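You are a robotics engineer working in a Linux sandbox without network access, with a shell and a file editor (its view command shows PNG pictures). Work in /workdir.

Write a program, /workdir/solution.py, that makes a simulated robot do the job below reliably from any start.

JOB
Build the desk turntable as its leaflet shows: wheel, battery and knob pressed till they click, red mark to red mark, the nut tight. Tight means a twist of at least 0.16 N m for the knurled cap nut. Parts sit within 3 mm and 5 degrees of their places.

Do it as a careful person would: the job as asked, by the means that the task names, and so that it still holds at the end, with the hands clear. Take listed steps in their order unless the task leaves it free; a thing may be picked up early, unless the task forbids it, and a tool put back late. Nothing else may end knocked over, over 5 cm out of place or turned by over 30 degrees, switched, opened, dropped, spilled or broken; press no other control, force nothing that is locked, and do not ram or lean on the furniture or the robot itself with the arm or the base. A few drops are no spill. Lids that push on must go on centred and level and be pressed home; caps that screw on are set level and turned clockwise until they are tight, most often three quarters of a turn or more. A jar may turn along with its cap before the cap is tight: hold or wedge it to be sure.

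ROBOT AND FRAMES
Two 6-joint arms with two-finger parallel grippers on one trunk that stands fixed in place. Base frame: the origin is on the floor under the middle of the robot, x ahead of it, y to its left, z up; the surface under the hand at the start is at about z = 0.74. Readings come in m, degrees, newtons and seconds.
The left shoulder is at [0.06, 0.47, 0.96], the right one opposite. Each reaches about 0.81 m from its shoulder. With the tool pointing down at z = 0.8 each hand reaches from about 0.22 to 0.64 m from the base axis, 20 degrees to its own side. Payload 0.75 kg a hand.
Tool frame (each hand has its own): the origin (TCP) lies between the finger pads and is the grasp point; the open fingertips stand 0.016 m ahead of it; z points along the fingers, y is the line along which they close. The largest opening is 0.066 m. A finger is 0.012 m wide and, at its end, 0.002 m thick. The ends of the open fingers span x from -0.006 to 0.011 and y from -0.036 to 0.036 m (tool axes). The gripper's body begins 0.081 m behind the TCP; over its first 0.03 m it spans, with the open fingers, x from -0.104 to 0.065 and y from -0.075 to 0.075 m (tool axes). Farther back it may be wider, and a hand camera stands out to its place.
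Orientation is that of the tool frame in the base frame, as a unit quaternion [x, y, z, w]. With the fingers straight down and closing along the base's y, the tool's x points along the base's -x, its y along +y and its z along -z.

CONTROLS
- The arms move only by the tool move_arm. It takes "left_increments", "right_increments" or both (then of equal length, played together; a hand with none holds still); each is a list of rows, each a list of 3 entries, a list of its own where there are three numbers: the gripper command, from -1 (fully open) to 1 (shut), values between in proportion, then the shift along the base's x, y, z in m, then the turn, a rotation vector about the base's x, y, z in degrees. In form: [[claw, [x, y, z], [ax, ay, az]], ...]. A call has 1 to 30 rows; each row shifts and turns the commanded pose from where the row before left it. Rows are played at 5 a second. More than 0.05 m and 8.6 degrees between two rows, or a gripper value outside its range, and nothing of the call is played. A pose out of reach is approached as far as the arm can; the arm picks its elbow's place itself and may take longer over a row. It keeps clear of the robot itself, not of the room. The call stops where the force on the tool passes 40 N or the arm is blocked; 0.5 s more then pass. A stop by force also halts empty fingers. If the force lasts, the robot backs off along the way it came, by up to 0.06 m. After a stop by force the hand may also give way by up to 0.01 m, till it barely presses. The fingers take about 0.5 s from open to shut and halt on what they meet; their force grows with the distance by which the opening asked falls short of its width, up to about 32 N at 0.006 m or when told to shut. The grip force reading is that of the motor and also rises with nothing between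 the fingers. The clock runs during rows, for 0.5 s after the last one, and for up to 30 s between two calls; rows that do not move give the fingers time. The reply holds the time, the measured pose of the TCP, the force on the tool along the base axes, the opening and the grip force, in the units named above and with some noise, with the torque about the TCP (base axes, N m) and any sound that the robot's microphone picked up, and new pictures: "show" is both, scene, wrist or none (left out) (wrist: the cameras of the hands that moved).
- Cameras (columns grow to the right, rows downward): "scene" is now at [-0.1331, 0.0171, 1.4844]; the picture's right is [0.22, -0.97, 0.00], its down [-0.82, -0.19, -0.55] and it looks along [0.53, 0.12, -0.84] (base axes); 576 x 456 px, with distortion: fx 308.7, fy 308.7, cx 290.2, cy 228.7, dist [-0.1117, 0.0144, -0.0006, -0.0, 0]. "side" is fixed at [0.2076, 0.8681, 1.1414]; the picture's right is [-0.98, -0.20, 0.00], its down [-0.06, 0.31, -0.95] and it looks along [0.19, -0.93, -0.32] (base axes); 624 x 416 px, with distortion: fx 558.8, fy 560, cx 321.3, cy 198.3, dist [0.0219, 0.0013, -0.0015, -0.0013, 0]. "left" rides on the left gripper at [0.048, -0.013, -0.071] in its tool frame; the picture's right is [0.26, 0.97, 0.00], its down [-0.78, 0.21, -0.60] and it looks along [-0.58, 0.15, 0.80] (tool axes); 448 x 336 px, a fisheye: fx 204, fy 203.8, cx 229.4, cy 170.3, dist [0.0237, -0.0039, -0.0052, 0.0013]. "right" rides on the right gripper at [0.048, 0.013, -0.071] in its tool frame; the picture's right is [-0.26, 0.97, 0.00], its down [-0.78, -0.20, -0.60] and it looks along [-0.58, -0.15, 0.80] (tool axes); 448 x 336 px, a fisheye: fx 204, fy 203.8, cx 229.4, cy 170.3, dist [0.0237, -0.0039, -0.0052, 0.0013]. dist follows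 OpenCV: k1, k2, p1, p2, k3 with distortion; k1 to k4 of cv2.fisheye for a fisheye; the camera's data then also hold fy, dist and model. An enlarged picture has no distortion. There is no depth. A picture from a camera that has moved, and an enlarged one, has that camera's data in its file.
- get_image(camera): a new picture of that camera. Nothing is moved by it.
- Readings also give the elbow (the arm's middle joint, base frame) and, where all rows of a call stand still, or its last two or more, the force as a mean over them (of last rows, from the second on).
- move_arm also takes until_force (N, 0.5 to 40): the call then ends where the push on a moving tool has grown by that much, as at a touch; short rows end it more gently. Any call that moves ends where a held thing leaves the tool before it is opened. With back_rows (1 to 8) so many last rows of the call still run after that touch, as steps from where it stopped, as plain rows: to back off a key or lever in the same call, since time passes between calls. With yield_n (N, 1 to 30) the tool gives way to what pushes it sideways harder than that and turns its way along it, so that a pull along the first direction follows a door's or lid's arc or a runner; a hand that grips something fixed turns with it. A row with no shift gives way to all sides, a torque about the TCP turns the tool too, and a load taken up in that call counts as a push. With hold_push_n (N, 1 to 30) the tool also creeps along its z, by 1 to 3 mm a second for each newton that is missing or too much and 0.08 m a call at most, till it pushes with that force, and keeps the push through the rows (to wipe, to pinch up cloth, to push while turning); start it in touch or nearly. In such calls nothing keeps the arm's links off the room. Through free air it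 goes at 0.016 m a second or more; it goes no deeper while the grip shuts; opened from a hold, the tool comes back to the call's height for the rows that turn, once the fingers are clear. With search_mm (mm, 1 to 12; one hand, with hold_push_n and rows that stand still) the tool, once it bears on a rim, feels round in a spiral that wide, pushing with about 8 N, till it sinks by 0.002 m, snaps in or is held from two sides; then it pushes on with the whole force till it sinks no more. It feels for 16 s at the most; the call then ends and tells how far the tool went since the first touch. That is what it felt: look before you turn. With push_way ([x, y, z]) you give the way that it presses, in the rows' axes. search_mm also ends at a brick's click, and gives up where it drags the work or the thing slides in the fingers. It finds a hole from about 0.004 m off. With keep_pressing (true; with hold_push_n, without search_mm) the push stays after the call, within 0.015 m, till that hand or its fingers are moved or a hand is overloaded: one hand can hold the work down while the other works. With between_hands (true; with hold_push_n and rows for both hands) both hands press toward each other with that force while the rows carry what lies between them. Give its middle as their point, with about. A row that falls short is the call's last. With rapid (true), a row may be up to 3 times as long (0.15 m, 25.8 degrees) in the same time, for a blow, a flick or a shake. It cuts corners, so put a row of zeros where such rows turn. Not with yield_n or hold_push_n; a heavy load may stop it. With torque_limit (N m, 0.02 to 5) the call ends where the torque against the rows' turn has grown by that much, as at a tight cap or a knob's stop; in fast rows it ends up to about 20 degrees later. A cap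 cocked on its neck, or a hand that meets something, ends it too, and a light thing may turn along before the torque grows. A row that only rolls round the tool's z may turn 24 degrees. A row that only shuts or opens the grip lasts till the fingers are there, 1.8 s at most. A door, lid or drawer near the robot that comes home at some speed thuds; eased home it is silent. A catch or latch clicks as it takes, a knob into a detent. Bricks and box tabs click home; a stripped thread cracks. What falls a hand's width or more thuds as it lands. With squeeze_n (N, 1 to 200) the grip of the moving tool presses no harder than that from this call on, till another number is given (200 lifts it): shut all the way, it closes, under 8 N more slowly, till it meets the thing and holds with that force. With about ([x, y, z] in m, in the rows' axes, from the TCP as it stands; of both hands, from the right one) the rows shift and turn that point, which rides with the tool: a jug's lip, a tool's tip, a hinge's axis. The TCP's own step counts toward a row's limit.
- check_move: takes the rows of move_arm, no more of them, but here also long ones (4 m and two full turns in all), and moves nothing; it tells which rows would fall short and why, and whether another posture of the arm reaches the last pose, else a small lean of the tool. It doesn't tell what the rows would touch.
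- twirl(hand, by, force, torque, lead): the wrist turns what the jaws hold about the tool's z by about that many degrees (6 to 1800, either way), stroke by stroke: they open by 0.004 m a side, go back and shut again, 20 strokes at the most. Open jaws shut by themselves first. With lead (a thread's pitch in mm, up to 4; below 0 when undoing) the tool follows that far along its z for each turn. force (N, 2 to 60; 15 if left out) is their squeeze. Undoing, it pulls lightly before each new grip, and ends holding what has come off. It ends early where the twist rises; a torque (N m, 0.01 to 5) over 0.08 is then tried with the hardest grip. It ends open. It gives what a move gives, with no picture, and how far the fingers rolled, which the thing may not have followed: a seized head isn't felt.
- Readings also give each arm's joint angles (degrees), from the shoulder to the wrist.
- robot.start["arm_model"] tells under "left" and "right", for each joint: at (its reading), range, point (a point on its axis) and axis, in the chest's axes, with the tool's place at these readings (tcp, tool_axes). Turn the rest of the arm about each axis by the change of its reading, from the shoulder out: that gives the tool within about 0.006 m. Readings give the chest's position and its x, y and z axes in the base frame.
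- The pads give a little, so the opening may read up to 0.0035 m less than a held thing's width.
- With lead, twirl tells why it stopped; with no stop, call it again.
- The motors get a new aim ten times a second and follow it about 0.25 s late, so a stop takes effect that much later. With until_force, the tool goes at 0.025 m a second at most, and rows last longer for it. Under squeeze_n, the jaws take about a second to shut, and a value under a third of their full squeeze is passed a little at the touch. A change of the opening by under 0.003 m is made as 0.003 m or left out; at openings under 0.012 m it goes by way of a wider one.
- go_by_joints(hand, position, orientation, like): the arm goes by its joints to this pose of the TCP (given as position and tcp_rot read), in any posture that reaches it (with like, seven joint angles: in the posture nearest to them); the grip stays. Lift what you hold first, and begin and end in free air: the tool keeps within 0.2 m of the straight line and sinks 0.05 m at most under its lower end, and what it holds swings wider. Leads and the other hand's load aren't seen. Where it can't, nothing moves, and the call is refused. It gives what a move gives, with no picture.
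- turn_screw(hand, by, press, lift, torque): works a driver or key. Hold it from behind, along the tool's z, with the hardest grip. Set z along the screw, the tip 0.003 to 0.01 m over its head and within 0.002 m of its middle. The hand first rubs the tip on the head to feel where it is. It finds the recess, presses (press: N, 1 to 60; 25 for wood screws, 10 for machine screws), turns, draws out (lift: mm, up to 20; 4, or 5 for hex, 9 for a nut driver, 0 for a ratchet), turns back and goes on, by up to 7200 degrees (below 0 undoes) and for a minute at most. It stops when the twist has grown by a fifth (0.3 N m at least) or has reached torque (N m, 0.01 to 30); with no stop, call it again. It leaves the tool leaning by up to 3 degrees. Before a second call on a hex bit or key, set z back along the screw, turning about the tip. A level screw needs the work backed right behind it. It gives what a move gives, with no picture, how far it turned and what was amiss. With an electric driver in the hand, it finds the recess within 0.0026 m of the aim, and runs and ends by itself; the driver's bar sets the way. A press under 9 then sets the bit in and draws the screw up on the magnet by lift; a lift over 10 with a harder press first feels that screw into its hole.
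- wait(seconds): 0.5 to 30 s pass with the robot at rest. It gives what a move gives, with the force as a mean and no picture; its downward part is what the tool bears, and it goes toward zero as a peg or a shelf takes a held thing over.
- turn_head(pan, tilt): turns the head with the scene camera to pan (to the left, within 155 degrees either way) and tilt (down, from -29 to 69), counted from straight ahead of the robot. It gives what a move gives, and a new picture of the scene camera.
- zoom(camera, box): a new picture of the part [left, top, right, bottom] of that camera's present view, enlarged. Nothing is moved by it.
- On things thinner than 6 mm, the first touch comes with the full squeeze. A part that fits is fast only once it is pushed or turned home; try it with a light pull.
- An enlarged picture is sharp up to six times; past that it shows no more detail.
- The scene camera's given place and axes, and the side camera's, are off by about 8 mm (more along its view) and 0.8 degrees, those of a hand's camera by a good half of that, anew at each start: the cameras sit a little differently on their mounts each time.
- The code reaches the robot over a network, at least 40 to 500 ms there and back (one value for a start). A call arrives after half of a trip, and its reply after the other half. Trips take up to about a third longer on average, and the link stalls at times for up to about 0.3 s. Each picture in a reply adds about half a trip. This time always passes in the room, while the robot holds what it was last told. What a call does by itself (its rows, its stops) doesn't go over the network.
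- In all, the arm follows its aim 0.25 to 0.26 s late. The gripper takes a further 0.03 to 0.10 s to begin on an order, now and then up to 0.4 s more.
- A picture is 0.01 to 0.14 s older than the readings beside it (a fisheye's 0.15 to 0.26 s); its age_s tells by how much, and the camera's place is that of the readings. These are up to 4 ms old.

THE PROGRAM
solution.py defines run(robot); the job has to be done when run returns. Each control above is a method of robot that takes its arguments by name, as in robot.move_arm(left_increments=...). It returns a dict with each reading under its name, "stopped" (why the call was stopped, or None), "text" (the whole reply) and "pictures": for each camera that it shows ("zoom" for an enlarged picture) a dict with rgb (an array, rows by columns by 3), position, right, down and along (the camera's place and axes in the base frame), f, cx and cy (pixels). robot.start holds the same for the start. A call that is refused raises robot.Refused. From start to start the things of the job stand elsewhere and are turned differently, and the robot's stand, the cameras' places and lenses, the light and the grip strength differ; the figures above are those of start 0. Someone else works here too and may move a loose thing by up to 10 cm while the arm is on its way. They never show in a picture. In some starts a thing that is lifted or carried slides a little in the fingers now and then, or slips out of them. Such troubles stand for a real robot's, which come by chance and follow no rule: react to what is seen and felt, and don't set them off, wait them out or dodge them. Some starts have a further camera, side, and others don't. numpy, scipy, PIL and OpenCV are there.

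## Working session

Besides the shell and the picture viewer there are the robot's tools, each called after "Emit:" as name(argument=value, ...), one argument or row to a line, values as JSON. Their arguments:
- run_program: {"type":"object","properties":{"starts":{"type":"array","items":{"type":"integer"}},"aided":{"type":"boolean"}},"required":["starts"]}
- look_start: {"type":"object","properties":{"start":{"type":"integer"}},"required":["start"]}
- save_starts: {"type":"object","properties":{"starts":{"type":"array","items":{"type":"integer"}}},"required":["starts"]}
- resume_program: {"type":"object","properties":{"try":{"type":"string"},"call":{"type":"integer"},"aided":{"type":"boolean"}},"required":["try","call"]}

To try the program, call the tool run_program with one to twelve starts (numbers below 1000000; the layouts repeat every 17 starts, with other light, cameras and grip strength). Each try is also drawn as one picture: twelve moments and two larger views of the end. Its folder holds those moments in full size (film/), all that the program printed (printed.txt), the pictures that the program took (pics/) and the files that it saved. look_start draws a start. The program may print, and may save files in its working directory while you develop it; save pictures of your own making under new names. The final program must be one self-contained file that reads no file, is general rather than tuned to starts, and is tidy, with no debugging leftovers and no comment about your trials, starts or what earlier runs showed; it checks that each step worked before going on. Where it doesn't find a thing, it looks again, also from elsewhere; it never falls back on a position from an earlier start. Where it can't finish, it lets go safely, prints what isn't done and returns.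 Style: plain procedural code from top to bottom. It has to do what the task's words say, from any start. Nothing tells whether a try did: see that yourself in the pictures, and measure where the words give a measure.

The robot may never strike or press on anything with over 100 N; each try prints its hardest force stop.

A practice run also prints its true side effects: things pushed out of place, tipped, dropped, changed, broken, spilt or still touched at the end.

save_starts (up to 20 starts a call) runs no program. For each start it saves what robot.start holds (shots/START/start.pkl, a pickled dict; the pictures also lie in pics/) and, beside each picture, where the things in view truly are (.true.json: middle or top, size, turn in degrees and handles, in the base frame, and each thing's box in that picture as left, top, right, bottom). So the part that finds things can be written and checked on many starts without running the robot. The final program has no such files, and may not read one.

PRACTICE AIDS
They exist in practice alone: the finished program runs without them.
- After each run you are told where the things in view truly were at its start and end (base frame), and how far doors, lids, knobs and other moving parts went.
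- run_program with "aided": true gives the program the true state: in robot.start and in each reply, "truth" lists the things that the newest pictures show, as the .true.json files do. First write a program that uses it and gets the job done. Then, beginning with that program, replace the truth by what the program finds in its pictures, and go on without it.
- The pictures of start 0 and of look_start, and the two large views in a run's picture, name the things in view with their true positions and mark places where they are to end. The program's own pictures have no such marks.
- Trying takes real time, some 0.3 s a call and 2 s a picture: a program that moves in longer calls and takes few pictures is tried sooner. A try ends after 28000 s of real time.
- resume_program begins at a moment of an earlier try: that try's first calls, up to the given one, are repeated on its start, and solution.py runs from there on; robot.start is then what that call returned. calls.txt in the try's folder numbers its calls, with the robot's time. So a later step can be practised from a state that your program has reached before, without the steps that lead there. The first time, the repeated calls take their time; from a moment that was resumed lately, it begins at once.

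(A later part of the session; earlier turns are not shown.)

```bash
cd /workdir && cat src/4_seeing.py src/5_finding.py
```

```text
# ---------------------------------------------------------------- pictures

RIM = 60   # pixels round the edge maps


def camera_pose(picture):
    u, _, v = np.linalg.svd(np.c_[picture['right'], picture['down'], picture['along']])
    return pose(u @ v, 1000 * np.array(picture['position']))


def zoom(robot, camera, box):
    """An enlarged picture, with the camera's corrected pose and what of the robot hides things in it."""
    picture = robot.zoom(camera=camera, box=[int(edge) for edge in box])['pictures']['zoom']
    view = {'image': cv2.GaussianBlur(picture['rgb'].astype('f4'), (0, 0), 0.8), 'f': picture['f'],
            'centre': np.array([picture['cx'], picture['cy']]) - 0.5, 'given': camera_pose(picture),
            'source': camera, 'blinds': []}
    if camera == 'scene':
        view['camera'] = view['given'] @ WORLD['head fix']
    else:
        arm = ARMS[camera]
        view['camera'] = reading_error(camera) @ view['given'] @ arm['eye fix']
        view['tool'] = view['camera'] @ inv(arm['eye'])
        view['blinds'] = moved(fingers_shape(arm['opening']), view['tool'])['solids']
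    return view


def look(robot, camera, point, radius):
    """An enlarged picture of what lies within radius of the point."""
    if camera == 'scene':
        lens, place = WORLD['lens'], camera_pose(WORLD['lens']) @ WORLD['head fix']
    else:
        lens, place = ARMS[camera]['lens'], tool_pose(camera) @ ARMS[camera]['eye']
    p = apply(inv(place), point)
    rim = np.clip((p[:2] + radius * np.array([[-1, 0], [0, -1], [1, 0], [0, 1]])) / max(p[2], 20), -1.3, 1.3)
    r = norm(rim, axis=1, keepdims=True) + 1e-9
    rim *= np.arctan(r) / r if lens['model'] == 'fisheye' else 1 + lens['dist'][0] * r ** 2 + lens['dist'][1] * r ** 4
    edges = (rim * lens['f'] + [lens['cx'], lens['cy']])[[0, 1, 2, 3], [0, 1, 0, 1]]
    height, width = lens['rgb'].shape[:2]
    return zoom(robot, camera, np.clip(edges, [0, 0, 40, 40], [width - 40, height - 40, width, height]))


def project(view, points):
    p = (points - view['camera'][:3, 3]) @ view['camera'][:3, :3]
    return view['f'] * p[..., :2] / np.maximum(p[..., 2:], 1e-3) + view['centre']


def in_picture(view, pixels, margin=3):
    height, width = view['image'].shape[:2]
    return ((pixels > margin) & (pixels < [width - 1 - margin, height - 1 - margin])).all(-1)


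def sample(view, pixels):
    pixels = pixels.astype('f4')
    return cv2.remap(view['image'], pixels[..., 0], pixels[..., 1], cv2.INTER_LINEAR, borderMode=cv2.BORDER_REPLICATE)


def outline(shape, X, view, blinds=(), spacing=4):
    """Points along the edges that show of the shape at pose X: in its own frame, as pixels, and their normals."""
    eye = apply(inv(X), view['camera'][:3, 3])
    a, b, n1, n2 = shape['edges'].transpose(1, 0, 2)
    sight = eye - (a + b) / 2
    way = unit(sight)
    face1, face2 = (n1 * way).sum(1), (n2 * way).sum(1)
    crease = (face1 > 0) & ((n1 * n2).sum(1) < 0.9)
    shows = np.where(n2.any(1), ((face1 > 0) != (face2 > 0)) | crease, face1 > 0.12)
    length = shows * norm(np.cross(b - a, way), axis=1) * view['f'] / norm(sight, axis=1) / spacing
    ends = np.cumsum(length)
    at = np.arange(0.5, ends[-1])
    k = np.searchsorted(ends, at)
    own = b[k] - ((ends[k] - at) / length[k])[:, None] * (b[k] - a[k])
    points = apply(X, own)
    pixels = project(view, points)
    seen = in_picture(view, pixels)
    seen[seen] = ~hidden(own[seen], eye, shape['solids'], -0.12)
    seen[seen] = ~hidden(points[seen], view['camera'][:3, 3], view['blinds'] + list(blinds), 0.5)
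    along = unit(project(view, points + 0.1 * unit(b[k] - a[k]) @ X[:3, :3].T) - pixels)[seen]
    return own[seen], pixels[seen], np.c_[-along[:, 1], along[:, 0]]


def edges_across(view, pixels, normals, reach):
    """The four strongest edges along each normal: how far off they are, and how strong."""
    steps = np.arange(-reach - 2, reach + 3)
    line = pixels[:, None] + steps[:, None] * normals[:, None]
    along = np.c_[normals[:, 1], -normals[:, 0]][:, None]
    profile = sum(sample(view, line + t * along) for t in (-3, -1.5, 0, 1.5, 3)) / 5
    slope = norm(profile[:, 2:] - profile[:, :-2], axis=2) / 3.5
    before, here, after = slope[:, :-2], slope[:, 1:-1], slope[:, 2:]
    strength = np.where((here > before) & (here >= after) & (here > 1.6), here, 0)
    place = steps[2:-2] + 0.5 * (before - after) / np.minimum(before - 2 * here + after, -1e-6)
    best = np.argsort(-strength, 1)[:, :4]
    strength = np.take_along_axis(strength, best, 1)
    return np.where(strength > 0.12 * strength[:, :1], np.take_along_axis(place, best, 1), 1e3), strength


def fit(shape, X, views, freedom, blinds=(), reaches=(8, 4, 3), expected=None, spacing=4):
    """Moves the shape from pose X onto the edges in the views. It keeps near the expected pose, by freedom
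    (mm and degrees on each axis). Returns the pose and the share of its outline that lies on edges."""
    expected = X if expected is None else expected
    middle = shape['edges'][:, 0].mean(0)
    stiffness = np.diag(1 / np.array(freedom, float) ** 2)
    for reach in reaches:
        found = [(view, *outline(view.get('shape', shape), X, view, blinds, spacing)) for view in views]
        found = [(view, own, pixels, normals, *edges_across(view, pixels, normals, reach))
                 for view, own, pixels, normals in found if len(own) > 5]
        if not found:
            return X, 0.0
        for scale in np.geomspace(reach / 2, max(0.6, reach / 6), 5):
            about = apply(X, middle)
            A, b, misses = stiffness.copy(), -stiffness @ offset(X, expected, apply(expected, middle)), []
            for view, own, pixels, normals, place, strength in found:
                points, camera = apply(X, own), view['camera']
                miss = place - ((project(view, points) - pixels) * normals).sum(1)[:, None]
                weight = np.minimum(strength / 6, 1) / (1 + (miss / scale) ** 2) ** 2
                best = np.arange(len(own)), weight.argmax(1)
                p = (points - camera[:3, 3]) @ camera[:3, :3]
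                slope = np.c_[normals, -(normals * p[:, :2]).sum(1) / p[:, 2]] * view['f'] / p[:, 2:] @ camera[:3, :3].T
                J = np.c_[slope, np.radians(np.cross(points - about, slope))]
                A += J.T @ (J * weight[best][:, None])
                b += J.T @ (weight[best] * miss[best])
                misses.append(miss[best])
            X = twisted(X, np.linalg.solve(A, b), about)
    return X, float(np.exp(-np.concatenate(misses) ** 2 / 2).mean())


def best_of(trials):
    """Of poses that come each with a score, the one with the highest."""
    return max(trials, key=lambda trial: trial[1])


def edge_maps(view, shrink):
    """How clearly an edge runs in each of twelve directions at each pixel of the shrunken picture."""
    if shrink not in view:
        image = cv2.resize(view['image'], None, fx=1 / shrink, fy=1 / shrink, interpolation=cv2.INTER_AREA)
        gx, gy = cv2.Sobel(image, cv2.CV_32F, 1, 0) / 8, cv2.Sobel(image, cv2.CV_32F, 0, 1) / 8
        xx, xy, yy = (gx * gx).mean(2), (gx * gy).mean(2), (gy * gy).mean(2)
        direction, strength = np.arctan2(2 * xy, xx - yy), np.sqrt(xx + yy)
        maps = [cv2.GaussianBlur(strength / (strength + 4) * np.maximum(np.cos(direction - k * np.pi / 6), 0) ** 2,
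                                 (0, 0), 0.9) for k in range(12)]
        view[shrink] = np.array([np.pad(m - 0.7 * cv2.blur(m, (9, 9)), RIM) for m in maps])
    return view[shrink]


def slide(shape, X, view, radius, blinds=(), shrink=2, level=True):
    """Slides the outline over the picture, up to radius mm. Returns the best match and the pose there,
    which keeps its height if level is set and its distance if not."""
    own, pixels, normals = outline(shape, X, view, blinds, 2 * shrink)
    if len(own) < 8:
        return 0.0, X
    camera, middle = view['camera'], apply(X, own.mean(0))
    pixel = shrink * apply(inv(camera), middle)[2] / view['f']
    span = min(int(radius / pixel) + 1, RIM - 1)
    maps = edge_maps(view, shrink)
    directions = np.round(np.arctan2(normals[:, 1], normals[:, 0]) * 12 / np.pi).astype(int) % 12
    score = np.zeros((2 * span + 1, 2 * span + 1), 'f4')
    for k, (x, y) in zip(directions, np.round((pixels + 0.5) / shrink - 0.5).astype(int) + RIM - span):
        score += maps[k, y:y + 2 * span + 1, x:x + 2 * span + 1]
    _, best, _, where = cv2.minMaxLoc(score)
    step = camera[:3, :2] @ (np.array(where) - span) * pixel
    if level:
        ray = middle + step - camera[:3, 3]
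        step -= ray * step[2] / ray[2]
    return best / len(own), shift(step) @ X


# ---------------------------------------------------------------- finding things

CELL = 2.0
PALE = ('roller', 'nut')
GAZES = [(0, 50), (6, 46), (-6, 54)]
GROUND = np.dstack(np.meshgrid(np.arange(140, 800, CELL), np.arange(-520, 520, CELL), [TABLE], indexing='ij'))


def overview(robot):
    """The whole work place in one view, made of two enlarged pictures."""
    view, other = [look(robot, 'scene', [400, y, TABLE], 245) for y in (215, -215)]
    height, width = view['image'].shape[:2]
    scale = view['f'] / other['f']
    corner = view['centre'] - scale * other['centre']
    image = cv2.warpAffine(other['image'], np.c_[scale * np.eye(2), corner], (int(corner[0] + scale * width), height),
                           flags=cv2.INTER_CUBIC, borderMode=cv2.BORDER_REPLICATE)
    seam = np.s_[:, width - 8:width - 3]
    gain = float(np.median((view['image'][seam] + 1) / (image[seam] + 1)))
    image *= max(gain, 1)
    image[:, :width - 3] = view['image'][:, :width - 3] / min(gain, 1)
    view['image'] = image
    view['mat'] = mat_colour(view, GROUND[60:240, 130:390])
    return view


def log_colours(rgb):
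    logs = np.log(np.maximum(rgb, 0) + 8)
    return np.stack([logs[..., 0] - logs[..., 1], logs[..., 2] - logs[..., 1], logs.mean(-1)], -1)


def mat_colour(view, points):
    """The usual colour at these points of the table; its hue is taken from pixels that are not overexposed."""
    points = points.reshape(-1, 3)[::7]
    points = points[in_picture(view, project(view, points))]
    points = points[~hidden(points, view['camera'][:3, 3], view['blinds'], 5)]
    if len(points) < 10:
        return np.zeros(3)
    rgb = sample(view, project(view, points)[None])[0]
    colours = log_colours(rgb)
    off = norm(colours[:, :2] - np.median(colours[:, :2], 0), axis=1)
    usual = off <= max(0.06, np.percentile(off, 20))
    unclipped = usual & (rgb.max(1) <= max(246, np.percentile(rgb[usual].max(1), 10)))
    return np.r_[np.median(colours[unclipped, :2], 0), np.median(colours[usual, 2])]


def tones(view, rgb):
    """Colours of the view against that of its mat, and whether all channels, or any, are overexposed."""
    if 'mat' not in view:
        view['mat'] = mat_colour(view, GROUND[WORLD['bare'] > 0])
    return np.concatenate([log_colours(rgb) - view['mat'], np.stack([rgb.min(-1), rgb.max(-1)], -1) > 240], -1)


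def likeness(kind, colours):
    tone, spread = TONES[kind]
    match = np.exp(-(((colours[..., :3] - tone) / spread) ** 2).sum(-1) / 2)
    return np.maximum(match, colours[..., 3] * (kind in PALE)).astype('f4')


def is_mat(colours):
    glare = np.clip(colours[..., 2], 0, 0.06) + 0.04 * colours[..., 4]
    return (np.abs(colours[..., 0]) < 0.05) & (np.abs(colours[..., 1] + glare) < 0.05 + glare) & (colours[..., 2] > -0.6)


def silhouette(shape, X, view):
    """The pixels that the shape covers in the view."""
    mask = np.zeros(view['image'].shape[:2], 'u1')
    cv2.fillConvexPoly(mask, cv2.convexHull(project(view, apply(X, shape['edges'][:, 0])).round().astype('i4')), 1)
    return mask


def chart_table(view):
    """Maps the bare mat, the work area that it spans, and the leaflet that stands at its back."""
    pixels = project(view, GROUND)
    colours = tones(view, sample(view, pixels))
    bare = cv2.morphologyEx((is_mat(colours) & in_picture(view, pixels)).astype('u1'), cv2.MORPH_OPEN, np.ones((3, 3)))
    labels = cv2.connectedComponents(bare, connectivity=4)[1]
    middle = labels[60:240, 180:340]
    cells = np.argwhere(labels == np.bincount(middle[middle > 0]).argmax())
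    area = cv2.fillConvexPoly(np.zeros_like(bare), cv2.convexHull(cells[:, ::-1].astype('i4')), 1)
    paper = (likeness('roller', colours) > 0.1) & (GROUND[..., 0] > 560) & (cv2.dilate(area, np.ones((121, 1))) > 0)
    paper = cv2.morphologyEx(paper.astype('u1'), cv2.MORPH_CLOSE, np.ones((1, 5)))
    count, labels, stats, _ = cv2.connectedComponentsWithStats(paper)
    cells = np.argwhere(np.isin(labels, [k for k in range(1, count) if stats[k, cv2.CC_STAT_WIDTH] * CELL > 120]))
    WORLD.update(leaflet=[], area=area, around=cv2.dilate(area, np.ones((1, 101))))
    if len(cells):
        corners = cv2.convexHull(cells[:, ::-1].astype('i4'))[:, 0]
        foot = GROUND[corners[:, 1], corners[:, 0]]
        WORLD['leaflet'] = solid(np.r_[foot, foot + [120, 0, 250]])['solids']
        for scope in ('area', 'around'):
            cv2.fillConvexPoly(WORLD[scope], corners, 0)
    WORLD['bare'] = bare & area


def kind_of(name):
    return name.split()[0]


def middle_of(kind, X):
    return apply(X, MIDDLES[kind])


def resting(kind, rest, yaw, x, y, floor=TABLE):
    """The pose of a thing that lies in that way with its middle over x, y."""
    R = turn(2, yaw) @ rest @ shift(-MIDDLES[kind])
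    return shift([x, y, floor - apply(R, SHAPES[kind]['edges'][:, 0])[:, 2].min()]) @ R


def floor_under(point):
    """The height of the table, the base's plate or the holder's at this point."""
    for kind, half, height in (('base', (125, 75), 14), ('holder', (30, 90), 12)):
        if kind in THINGS and (np.abs(apply(inv(THINGS[kind]), point)[:2]) < half).all():
            return TABLE + height
    return TABLE


def fitted_shapes():
    return [moved(SHAPES[STEPS[step][0]], THINGS['base'] @ STEPS[step][1]) for step in WORLD['done'] if 'base' in THINGS]


def shape_of(kind):
    """A thing's shape; the base's has the parts that are fitted to it."""
    if kind != 'base':
        return SHAPES[kind]
    return join(SHAPES['base'], *[moved(SHAPES[STEPS[step][0]], STEPS[step][1]) for step in WORLD['done']])


def recognise(kind, view, point, radius, blinds=(), freedom=(6, 6, 1, 1, 1, 10)):
    """The resting pose of the thing that best fits the view within radius of the point, and how well it fits."""
    shape, eye = shape_of(kind), view['camera'][:3, 3]
    span = SIZES[kind] * view['f'] / norm(point - eye)
    shrink = int(np.clip(span / 12, 1, 5))
    trials = []
    for rank, (rest, period) in enumerate(RESTS[kind]):
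        found = []
        for yaw in np.arange(0, period or 1, 5 if SIZES[kind] > 60 else 15):
            floors = {TABLE} if SIZES[kind] > 90 else {TABLE, floor_under(point + unit(eye - point) * 10), floor_under(point)}
            for floor in floors:
                height = middle_of(kind, resting(kind, rest, yaw, 0, 0, floor))[2]
                x, y, _ = point + (eye - point) * (height - point[2]) / (eye - point)[2]
                found.append(slide(shape, resting(kind, rest, yaw, x, y, floor), view, radius, blinds, shrink))
        for _, X in sorted(found, key=lambda trial: -trial[0])[:4]:
            X, quality = fit(shape, X, [view], freedom, blinds, (3 * shrink + 2, 2 * shrink + 1, 3), spacing=min(shrink + 1, 4))
            trials.append((quality - 0.03 * rank, X))
    quality, X = max(trials, key=lambda trial: trial[0])
    return X, quality


def colour_match(kind, X, view):
    """How well the thing's colour fills its place in the view and ends there, from 0 to 1."""
    inside = silhouette(SHAPES[kind], X, view)
    if not inside.any():
        return 0.0
    reach = 2 * int(np.sqrt(inside.sum()) / 12) + 5
    ring = cv2.dilate(inside, np.ones((reach, reach))) - cv2.dilate(inside, np.ones((3, 3)))
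    within, around = [(likeness(kind, tones(view, view['image'][mask > 0])) > 0.15).mean() for mask in (inside, ring)]
    return min(within / (0.2 if kind in ('motor', 'base') else 0.55), 1) * (1 - around)


def candidates(kind, view, scope, plates):
    """The places in the scope that have most of the thing's colour, other things left out but for the plates named."""
    taken = [moved(SHAPES[kind_of(name)], X) for name, X in THINGS.items() if name not in plates]
    free = np.ones(view['image'].shape[:2], 'u1')
    for shape in taken + fitted_shapes():
        free &= 1 - silhouette(shape, np.eye(4), view)
    height = np.clip(MIDDLES[kind][2], 12, 14 if SIZES[kind] > 60 else 35)
    pixels = project(view, GROUND + height * UP)
    free = cv2.remap(cv2.erode(free, np.ones((5, 5))), *pixels.astype('f4').transpose(2, 0, 1), cv2.INTER_NEAREST)
    score = likeness(kind, tones(view, sample(view, pixels))) * free * in_picture(view, pixels) * scope
    score = cv2.GaussianBlur(score, (0, 0), SIZES[kind] / CELL / 3)
    peaks = np.argwhere((score >= cv2.dilate(score, np.ones((9, 9)))) & (score > 0.04))
    peaks = peaks[np.argsort(-score[tuple(peaks.T)])[:2 if SIZES[kind] > 40 else 6]]
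    return [GROUND[i, j] + height * UP for i, j in peaks]


def read_label(X, view):
    """Turns the battery's pose so that its red mark is where the view shows it, or else out of sight.
    Also tells whether the view has shown the mark."""
    spots = np.array([[[x, y, 30] for x in (-5, 0, 5) for y in (17, 19, 21)]])
    trials = []
    for k, flip in enumerate((np.eye(4), turn(2, 180), turn(1, 180), turn(0, 180))):
        Y = X @ shift(MIDDLES['battery']) @ flip @ shift(-MIDDLES['battery'])
        points = apply(Y, spots)
        facing = unit(view['camera'][:3, 3] - points[0, 4]) @ Y[:3, 2]
        rgb = sample(view, project(view, points))[0]
        red = np.mean(rgb[:, 0] > 1.15 * rgb[:, 1:].max(1) + 5)
        trials.append((1 + red if red > 0.3 and facing > 0 else -max(facing - 0.15, 0) - 0.01 * k, Y))
    score, X = max(trials, key=lambda trial: trial[0])
    return X, score > 1


def cell_of(points):
    """The row and the column of GROUND under each point."""
    cells = np.round((points[..., :2] - GROUND[0, 0, :2]) / CELL).astype(int)
    return tuple(np.moveaxis(np.clip(cells, 0, np.array(GROUND.shape[:2]) - 1), -1, 0))


def plausible(kind, X):
    """Whether the thing could lie there without being in the room of another."""
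    others = obstacles()
    middles = np.array([body[2] for body in others]).reshape(-1, 3)
    return (not inside(middles, moved(SHAPES[kind], X)['solids'], -4).any()
            and inside(apply(X, SHAPES[kind]['edges'][:, 0]), others, -4).mean() < 0.1)


def search(robot, name, view, scope):
    """Looks for a thing on the mat and on the plates, and closely at the likeliest places.
    A place where a hand has looked for it in vain comes last."""
    kind = kind_of(name)
    trials = []
    for point in np.unique(candidates(kind, view, scope, ()) + candidates(kind, view, scope, ('base', 'holder')), axis=0):
        X, quality = recognise(kind, view, point, 0.6 * SIZES[kind])
        score = quality * colour_match(kind, X, view)
        if score > 0.2 and scope[cell_of(middle_of(kind, X))] and plausible(kind, X):
            trials.append((score - sum(norm(X[:3, 3] - place) < 15 for place in WORLD['in vain'].get(kind, [])), X))
    for _, X in sorted(trials, key=lambda trial: -trial[0]):
        middle = middle_of(kind, X)
        close = look(robot, view['source'], middle, max(SIZES[kind], 100))
        X, quality = recognise(kind, close, middle, 8, obstacles())
        rivals = [recognise(other, close, middle, 8, obstacles())[1] for other in PALE if kind in PALE and other != kind]
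        if quality * colour_match(kind, X, close) > 0.35 and plausible(kind, X) and quality > max(rivals, default=0):
            THINGS[name] = read_label(X, close)[0] if kind == 'battery' else X
            return


def obstacles(but=None):
    """The solids of all things but the one named, the fitted parts among them."""
    lying = [moved(SHAPES[kind_of(name)], X) for name, X in THINGS.items() if name != but]
    return join(*lying, *fitted_shapes())['solids']


def still_there(name, view):
    kind, X = kind_of(name), THINGS[name]
    Y, quality = fit(shape_of(kind), X, [view], (4, 4, 0.5, 0.5, 0.5, 3), obstacles(but=name), (5, 3), spacing=3)
    moved_by = norm(apply(Y, SHAPES[kind]['edges'][:, 0]) - apply(X, SHAPES[kind]['edges'][:, 0]), axis=1).max()
    return quality > 0.55 and moved_by < 5 and colour_match(kind, Y, view) > 0.4


def missing():
    """The things that are neither known to lie somewhere, nor in a hand, nor fitted."""
    known = [*THINGS, *WORLD['done'].values(), *[arm['part'] for arm in ARMS.values()]]
    return [name for name in NAMES if name not in known]


def survey(robot):
    """Parks the arms and brings the places of the things up to date.
    A thing that shows nowhere may be hidden, so it keeps its place until a hand has looked there."""
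    for hand in SIDE:
        park(robot, hand)
    view = overview(robot)
    chart_table(view)
    doubtful = {name: THINGS[name] for name in THINGS if not still_there(name, view)}
    for name in doubtful:
        del THINGS[name]
    for name in missing():
        search(robot, name, view, cv2.erode(WORLD['area'], np.ones((5, 5))))
        if name in doubtful and name not in THINGS and plausible(kind_of(name), doubtful[name]):
            THINGS[name] = doubtful[name]


def shift_gaze(robot):
    """Turns the head to its next way of looking at the table."""
    pan, tilt = GAZES[WORLD['gazes'] % len(GAZES)]
    WORLD['gazes'] += 1
    WORLD['lens'] = robot.turn_head(pan=pan, tilt=tilt)['pictures']['scene']


def pointing(azimuth, tilt=0):
    """The tool pointing down, leaning out by tilt toward the azimuth, its camera looking that way."""
    return turn(2, azimuth) @ turn(1, 180 - tilt)


def viewpoint(hand, point, swing, tilt, distance):
    """The tool pose whose camera looks at the point from that far."""
    T = pointing(heading(point - shoulder(hand)) + swing, tilt)
    return shift(point - apply(T @ ARMS[hand]['eye'], [0, 0, distance])) @ T


def look_around(robot, kinds):
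    """Passes the hands' cameras over the table, and beyond the work area, until things of these kinds are found."""
    for hand, side in SIDE.items():
        for x, y in ((330, 230), (330, 20), (560, 20), (560, 230)):
            if any(kind_of(name) in kinds for name in missing()):
                point = np.array([x, side * y, TABLE])
                travel(robot, hand, viewpoint(hand, point, 0, 35, 330))
                view = look(robot, hand, point, 190)
                for name in missing():
                    search(robot, name, view, WORLD['around'])
        park(robot, hand)
```

```bash
cd /workdir && cat src/6_planning.py src/7_calibrate.py src/9_run.py
```

```text
# ---------------------------------------------------------------- planning

PINCH = np.array([2.5, 0.0, 11.0])   # where the pads take hold, in the tool's frame
PLAY = 13.0                          # how much wider than a part the jaws open round it
ROUND = ('roller', 'bearing', 'wheel', 'platter', 'nut', 'knob')


def spins(count):
    return np.array([turn(2, a) for a in np.arange(count) * 360 / count])


# The turns that leave a part as good as it was.
SYMMETRIES = {kind: spins(24 if kind in ROUND else 4 if kind == 'motor' else 1) for kind in SHAPES}
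SYMMETRIES['roller'] = np.concatenate([spins(24), turn(1, 180) @ spins(24)])

# Where a part may be pinched (the fingers close along y of that frame), its width there, and what that costs.
HOLDS = {
    'base': [(shift(SPINDLE + z * UP) @ S, width, cost) for z, width, cost in ((53, 10, 0), (62, 36, 20)) for S in spins(12)],
    'roller': [(np.eye(4), 24, 0), (turn(0, 90), 25.4, 1)] + [(turn(0, a), 25.4, 7) for a in (30, -30, 60, -60)],
    'motor': [(shift(18 * UP), 28, 0)] + [(shift(38 * UP) @ turn(2, a), 5, 3) for a in (22.5, 45, 67.5)],
    'bearing': [(shift(16 * UP), 26, 0)],
    'wheel': [(shift(9.5 * UP), 30, 0)],
    'platter': [(shift(20 * UP), 36, 0)],
    'nut': [(shift(10 * UP), 28, 0)],
    'guard': [(shift(53 * UP) @ S, width, cost) for S, width, cost in zip(spins(4), (40, 12) * 2, (0.5, 0) * 2)],
    'knob': [(shift(12 * UP), 22, 0)],
    'battery': [(shift(18 * UP) @ S, width, 0) for S, width in zip(spins(4), (50, 22) * 2)]
    + [(shift(15 * UP) @ turn(0, a), 30, 0) for a in (90, -90)],
}

# A grip is the tool's pose in the part's frame, the part's width, and the grip's cost.
GRIPS = {kind: [(H @ turn(1, pitch) @ shift(-PINCH), width, cost) for H, width, cost in holds
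                for pitch in np.arange(0, 360, 7.5)] for kind, holds in HOLDS.items()}


def hand_points(opening):
    """Points over the fingers, the hand's camera and the face of the gripper's body."""
    finger = [[x, opening / 2 + y, z] for z in np.r_[17, np.arange(13, -81, -6)]
              for x in np.linspace(np.interp(z, [-45, -35, 17], [-24, -20, -2.5]),
                                   np.interp(z, [-45, -30, 17], [28, 21, 7.8]), 4 if z > -10 else 8)
              for y in (np.interp(z, [-35, 17], [5, 0]), np.interp(z, [-35, 17], [26, 2]))]
    body = [[x, y, -78] for x in np.linspace(-107, 68, 21) for y in np.linspace(-78, 78, 19) if abs(x) < 40 or abs(y) < 40]
    camera = [[x, y, -61] for x in (38, 48, 58) for y in np.linspace(-24, 24, 7)]
    return np.concatenate([finger, np.array(finger) * [1, -1, 1], body, camera])


def relief(solids):
    """The height of the solids' tops over each cell of the table."""
    heights = np.full(GROUND.shape[:2], TABLE, 'f4')
    for normals, distances, middle, radius in solids:
        (top, left), (bottom, right) = cell_of(middle - radius), cell_of(middle + radius)
        box = np.s_[top:bottom + 1, left:right + 1]
        rise = np.where(np.abs(normals[:, 2]) < 1e-4, 1e-4, normals[:, 2])
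        z = (distances + 1 - GROUND[box][..., :2] @ normals[:, :2].T) / rise
        roof, floor = z[..., rise > 0].min(-1), z[..., rise < 0].max(-1)
        heights[box] = np.maximum(heights[box], np.where(roof > floor, roof, 0))
    return heights


def reliefs(but):
    """The heights round a part that is to be handled, with no margin and with two wider ones."""
    heights = relief(obstacles(but) + WORLD['leaflet'])
    return [cv2.dilate(heights, cv2.getStructuringElement(cv2.MORPH_ELLIPSE, (size, size))) for size in (1, 5, 9)]


def strain(hand, tools, slack=0):
    """How awkward each tool pose is for the arm; infinite where it is out of reach."""
    _, _, elbow, roll, pitch, spin = np.abs(inverse(hand, tools) - ARMS[hand]['zero']).T
    tilt = np.degrees(np.arccos(np.clip(-tools[:, 2, 2], -1, 1)))
    cost = ((tilt / 40) ** 2 + (np.maximum(70 - elbow, 0) / 25) ** 2 + (roll / 120) ** 2 + (spin / 160) ** 4
            + (np.maximum(35 - pitch, 0) / 20) ** 2 + 15 * tools[:, 2, 1] ** 2)
    margin = np.min([(elbow - 32) / 2, 150 - elbow, 120 - roll, pitch - 15, 115 - pitch, (160 - spin) / 3], 0)
    return np.where(margin > -slack, cost, np.inf)


def crowding(tools, width, heights):
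    """How near the open hand comes to other things at each tool pose; infinite where it would touch."""
    points = hand_points(min(width + PLAY, WIDEST)) @ tools[:, :3, :3].transpose(0, 2, 1) + tools[:, None, :3, 3]
    cells = cell_of(points)
    touch, near, nearish = [(points[..., 2] < level[cells] + gap).any(1) for level, gap in zip(heights, (0.5, 1.5, 2))]
    return np.where(touch, np.inf, 2 * near + 0.5 * nearish)


def levelled(kind, X):
    """A round part's pose, turned about its axis so that its y lies level."""
    if kind not in ROUND or abs(X[2, 2]) > 0.99:
        return X
    y = unit(np.cross(UP, X[:3, 2]))
    return pose(np.c_[np.cross(y, X[:3, 2]), y, X[:3, 2]], X[:3, 3])


def options(kind, X, heights, steepest=61):
    """For each hand and grip: the least cost of holding the part at pose X, and the tool's pose for it."""
    grips, widths, costs = map(np.array, zip(*GRIPS[kind]))
    tools = levelled(kind, X) @ SYMMETRIES[kind] @ grips[:, None]
    usable = (-tools[..., 2, 2] > np.cos(np.radians(steepest))) & (np.abs(tools[..., 2, 1]) < 0.3)
    cost = np.full((2,) + usable.shape, np.inf)
    if usable.any():
        cost[:, usable] = [strain(hand, tools[usable]) for hand in SIDE]
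    for width in set(widths):
        chosen = np.isfinite(cost).any(0) & (widths == width)[:, None]
        cost[:, chosen] += crowding(tools[chosen], width, heights)
    return (cost.min(2) + costs).ravel(), tools[np.arange(len(grips)), cost.argmin(2)].reshape(-1, 4, 4)


def free_spots(name, heights, shunned):
    """A few places with room for the part and the fingers, spread over the arms' easy reach."""
    kind = kind_of(name)
    free = (heights[0] <= TABLE) & (WORLD['area'] > 0) & ~shunned
    room = cv2.distanceTransform(free.astype('u1'), cv2.DIST_L2, 5) * CELL - SIZES[kind]
    cost = np.where(room > 12, np.maximum(36 - room, 0) * 8, np.inf)
    spots = []
    for x, y in ((300, 0), (310, 200), (310, -200), (430, 200), (430, -200)):
        total = cost + norm(GROUND[..., :2] - [x, y], axis=2)
        best = np.unravel_index(total.argmin(), total.shape)
        if np.isfinite(total[best]):
            spots.append(GROUND[best])
    return spots


def waypoints(name, X, heights, shunned):
    """The poses in which the part, now at pose X, could be set down for the time being."""
    kind = kind_of(name)
    rests = RESTS[kind][:2 if kind in ('battery', 'roller') else 1]
    rests += RESTS[kind][2:] if kind in ROUND and kind != 'roller' and X[2, 2] < -0.5 else []
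    return [resting(kind, rest, yaw, x, y) for x, y, _ in free_spots(name, heights, shunned) for rest, period in rests
            for yaw in np.arange(0, 360 if kind == 'battery' else period or 1, 30)]


def plan(name, seat, shunned=None):
    """The next move that takes a part toward its seat; with cells to shun, out of them to a place on the way.
    The battery is first stood up, so that its mark can be seen.
    Returns the hand, the grip, the tool's poses at both ends, and the place on the table unless it is the seat."""
    kind, heights = kind_of(name), reliefs(but=name)
    pick, pick_tools = options(kind, THINGS[name], heights)
    put, put_tools = options(kind, seat, heights, steepest=3 if kind == 'nut' else 47)
    unread = kind == 'battery' and THINGS[name][2, 2] < 0.9
    ends = [(put + (np.inf if unread or shunned is not None else 0), put_tools, None)]
    if np.min(pick + ends[0][0]) > 5 and kind != 'base':
        places = waypoints(name, THINGS[name], heights, np.zeros(heights[0].shape, bool) if shunned is None else shunned)
        stops = [options(kind, X, heights) for X in places]
        costs = np.array([cost for cost, _ in stops]).reshape(-1, len(put))
        onward = put
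        for _ in range(3):
            remaining = np.minimum((costs + onward).min(1), 60) + 3
            onward = np.minimum(put, (costs + remaining[:, None]).min(0, initial=np.inf))
        ends += [(cost + rest, tools, X) for (cost, tools), rest, X in zip(stops, remaining, places)]
    cost, tools, place = min(ends, key=lambda end: np.min(pick + end[0]))
    best = np.argmin(pick + cost)
    if not np.isfinite(pick + cost)[best]:
        return None
    hand, grip = divmod(best, len(GRIPS[kind]))
    return {'hand': list(SIDE)[hand], 'grip': GRIPS[kind][grip][0], 'width': GRIPS[kind][grip][1],
            'pick': pick_tools[best], 'put': tools[best], 'place': place, 'cost': (pick + cost)[best]}


def footprint(poses, margin):
    """The cells that the base sweeps between these poses."""
    corners = np.concatenate([apply(X, rectangle(250 + 2 * margin, 150 + 2 * margin, 0, r=12 + margin)) for X in poses])
    hull = cv2.convexHull(np.c_[cell_of(corners)[::-1]].astype('i4'))
    return cv2.fillConvexPoly(np.zeros(GROUND.shape[:2], 'u1'), hull, 1) > 0


def in_the_way(cells):
    return [name for name, X in THINGS.items()
            if name != 'base' and cells[cell_of(apply(X, SHAPES[kind_of(name)]['edges'][:, 0]))].any()]


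def awkwardness(X):
    """How hard the seats of a base at pose X are to reach for the nearer arm, the nut's above all."""
    seats = np.array([apply(X, seat[:3, 3]) for _, seat in STEPS])
    reach = np.min([norm((seats - shoulder(hand))[:, :2], axis=1) for hand in SIDE], 0)
    nut = reach[[kind for kind, _ in STEPS].index('nut')]
    return np.sum((np.maximum(reach - 530, 0) / 50) ** 2) + (max(nut - 530, 0) / 15) ** 2


def corridor(X, Y):
    return footprint([X, Y], 2) | footprint([twisted(X, offset(Y, X) * 0.3, X[:3, 3]), Y], 12)


def choose_stand():
    """Where the base should stand: in easy reach, at the end of a straight way with little in it."""
    X = THINGS['base']
    tolls = {'holder': 100, 'platter': 8}
    trials = [(awkwardness(X) - 2, X)]
    for x in range(310, 480, 15):
        for y in range(-120, 200, 15):
            Y = pose(X[:3, :3], [x, y, X[2, 3]])
            if WORLD['area'][footprint([Y], 20)].all():
                toll = sum(tolls.get(name, 1) for name in in_the_way(corridor(X, Y)))
                trials.append((awkwardness(Y) + toll + norm((Y - X)[:2, 3]) / 150, Y))
    return min(trials, key=lambda trial: trial[0])[1]


# ---------------------------------------------------------------- calibration

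def find_fingers(robot, hand):
    """Finds where the hand's camera truly sits from the fingers' outlines at three openings."""
    arm = ARMS[hand]
    views = []
    for opening in (34, 50, WIDEST):
        set_jaws(robot, hand, opening, 4)
        view = zoom(robot, hand, (112, 84, 336, 252))
        view.update(camera=arm['eye'], blinds=[], shape=fingers_shape(arm['opening']))
        view['shape']['solids'] = []
        views.append(view)
    trials = []
    for depth in (-10, -5, 0, 5, 10):
        X = slide(views[-1]['shape'], shift(arm['eye'][:3, 2] * depth), views[-1], 14, shrink=3, level=False)[1]
        X = fit(views[-1]['shape'], X, views[-1:], [5, 5, 5, 0.2, 0.2, 0.2], reaches=(16, 10, 6, 4))[0]
        trials.append(fit(views[-1]['shape'], X, views, [4, 4, 4, 0.4, 0.4, 0.4], reaches=(6, 4, 3), expected=np.eye(4)))
    X, quality = best_of(trials)
    eye = inv(X) @ arm['eye']
    arm['eye fix'], arm['eye'] = arm['eye fix'] @ inv(arm['eye']) @ eye, eye
    return quality


def solve_zeros(sightings, base):
    """Finds the joints' zero errors and the base's pose from sightings of the base. Returns the worst misfit too."""
    def misfits(x):
        zeros, X = {'left': x[:6], 'right': x[6:12]}, on_table(*x[12:15]) @ shift(UP * x[15])
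        errors = [offset(forward(hand, q + zeros[hand]) @ FLANGE, X @ tool) for hand, q, tool in sightings]
        priors = np.r_[x[:12] / np.tile([1, 1, 1, 4, 4, 4], 2), (x[12:14] - base[:2, 3]) / 12, x[15] / 2]
        return np.r_[np.ravel(np.array(errors) * [1, 1, 1, 4, 4, 4]), priors]

    result = least_squares(misfits, np.r_[np.zeros(12), base[:2, 3], heading(base[:, 0]), 0])
    ARMS['left']['zero'], ARMS['right']['zero'] = result.x[:6], result.x[6:12]
    return on_table(*result.x[12:15]) @ shift(UP * result.x[15]), np.abs(result.fun[:6 * len(sightings)]).max()


def sight_base(view, X, radius, blinds=()):
    """The base's pose in a hand's view, sought within radius of X, and how well it fits."""
    shape, freedom = shape_of('base'), (30, 30, 30, 5, 5, 5)
    trials = []
    for yaw in (0, -5, 5):
        start = slide(shape, X @ turn(2, yaw), view, radius, blinds, 4, level=False)[1]
        trials.append(fit(shape, start, [view], freedom, blinds, (16, 8, 4, 3, 3)))
        if trials[-1][1] > 0.7:
            break
    return best_of(trials)


def calibrate(robot):
    """Calibrates the fingers, the joints and the head camera by views of the base. Tells whether they agree."""
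    seen, sightings = THINGS['base'], []
    for hand in SIDE:
        for k, (swing, tilt, distance) in enumerate([(0, 10, 350), (-35, 15, 290), (0, 25, 360), (35, 15, 290)]):
            centre = apply(THINGS['base'], 14 * UP)
            travel(robot, hand, viewpoint(hand, centre, swing, tilt, distance))
            if k == 0 and find_fingers(robot, hand) < 0.7:
                return False
            view = look(robot, hand, centre, 170)
            X, quality = sight_base(view, THINGS['base'], 50)
            if quality < 0.55:
                return False
            sightings.append((hand, ARMS[hand]['joints'], inv(X) @ view['tool']))
            THINGS['base'], misfit = solve_zeros(sightings, seen)
        park(robot, hand)
    view = look(robot, 'scene', apply(seen, 14 * UP), 130)
    X, quality = fit(SHAPES['base'], seen, [view], (10, 10, 10, 0.6, 0.6, 0.6), reaches=(8, 4, 3, 3))
    if quality < 0.55 or misfit > 4:
        return False
    WORLD['head fix'] = inv(view['given']) @ THINGS['base'] @ inv(X) @ view['camera']
    return True



# ---------------------------------------------------------------- the job

PATIENCE = 16   # moves in a row that may pass without a further part being fitted


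def wake(robot):
    WORLD.update({'done': {}, 'faults': [], 'clicks': 0, 'gazes': 0, 'in vain': {}, 'head fix': np.eye(4), 'calibrated': False})
    for hand in SIDE:
        ARMS[hand] = {'zero': np.zeros(6), 'trim': np.zeros(6), 'claw': -1, 'part': None, 'eye fix': np.eye(4),
                      'lens': robot.start['pictures'][hand]}
    note(robot.start)
    for hand, arm in ARMS.items():
        arm.update(eye=inv(tool_pose(hand)) @ camera_pose(arm['lens']), command=arm['read'])
        jump(robot, hand, PARKED)
    shift_gaze(robot)


def steps_due():
    return [step for step in range(len(STEPS)) if step not in WORLD['done']]


def fit_next_part(robot):
    """Moves the part that is due toward its seat, or else a neighbour that is in the fingers' way."""
    step = steps_due()[0]
    kind, seat = STEPS[step]
    names = [name for name in THINGS if kind_of(name) == kind]
    moves = {name: move for name in names if (move := plan(name, THINGS['base'] @ seat))}
    if moves:
        advance(robot, min(moves, key=lambda name: moves[name]['cost']), step)
    elif names:
        near = norm((GROUND - middle_of(kind, THINGS[names[0]]))[..., :2], axis=2) < SIZES[kind] + 40
        clear(robot, in_the_way(near), THINGS['base'], near)
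    if step in WORLD['done'] and 'base' in THINGS:
        due = [STEPS[step][0] for step in steps_due()]
        if due[:1] == ['platter'] or not due:
            audit(robot, ('roller', 'bearing') if due else ('guard',))


def next_move(robot):
    """Looks over the table and does the one thing that is due."""
    survey(robot)
    for hand in SIDE:
        if ARMS[hand]['part']:
            return put_aside(robot, hand)
    wanted = ['base'] + [STEPS[step][0] for step in steps_due()[:None if WORLD['gazes'] < 2 else 1] if WORLD['calibrated']]
    if any(kind_of(name) in wanted for name in missing()):
        shift_gaze(robot)
        survey(robot)
        if WORLD['calibrated']:
            look_around(robot, wanted)
    if 'base' not in THINGS:
        return
    if not WORLD['calibrated']:
        WORLD['calibrated'] = calibrate(robot)
        return THINGS.clear()
    stand = choose_stand() if awkwardness(THINGS['base']) > 3 else THINGS['base']
    if stand is THINGS['base'] or not plan('base', stand):
        return fit_next_part(robot)
    way = corridor(THINGS['base'], stand)
    if not clear(robot, in_the_way(way), stand, way | footprint([stand], 25)):
        pull_base(robot, stand)


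def run(robot):
    wake(robot)
    most, idle = 0, 0
    while steps_due() and idle < PATIENCE:
        next_move(robot)
        idle = 0 if len(WORLD['done']) > most else idle + 1
        most = max(most, len(WORLD['done']))
    for hand in SIDE:
        if ARMS[hand]['part']:
            put_aside(robot, hand)
        park(robot, hand)
    faults = WORLD['faults'] + [f'the {STEPS[step][0]} is not fitted' for step in steps_due()]
    print('Not done: ' + '; '.join(faults) + '.' if faults else 'The turntable is built.')
```

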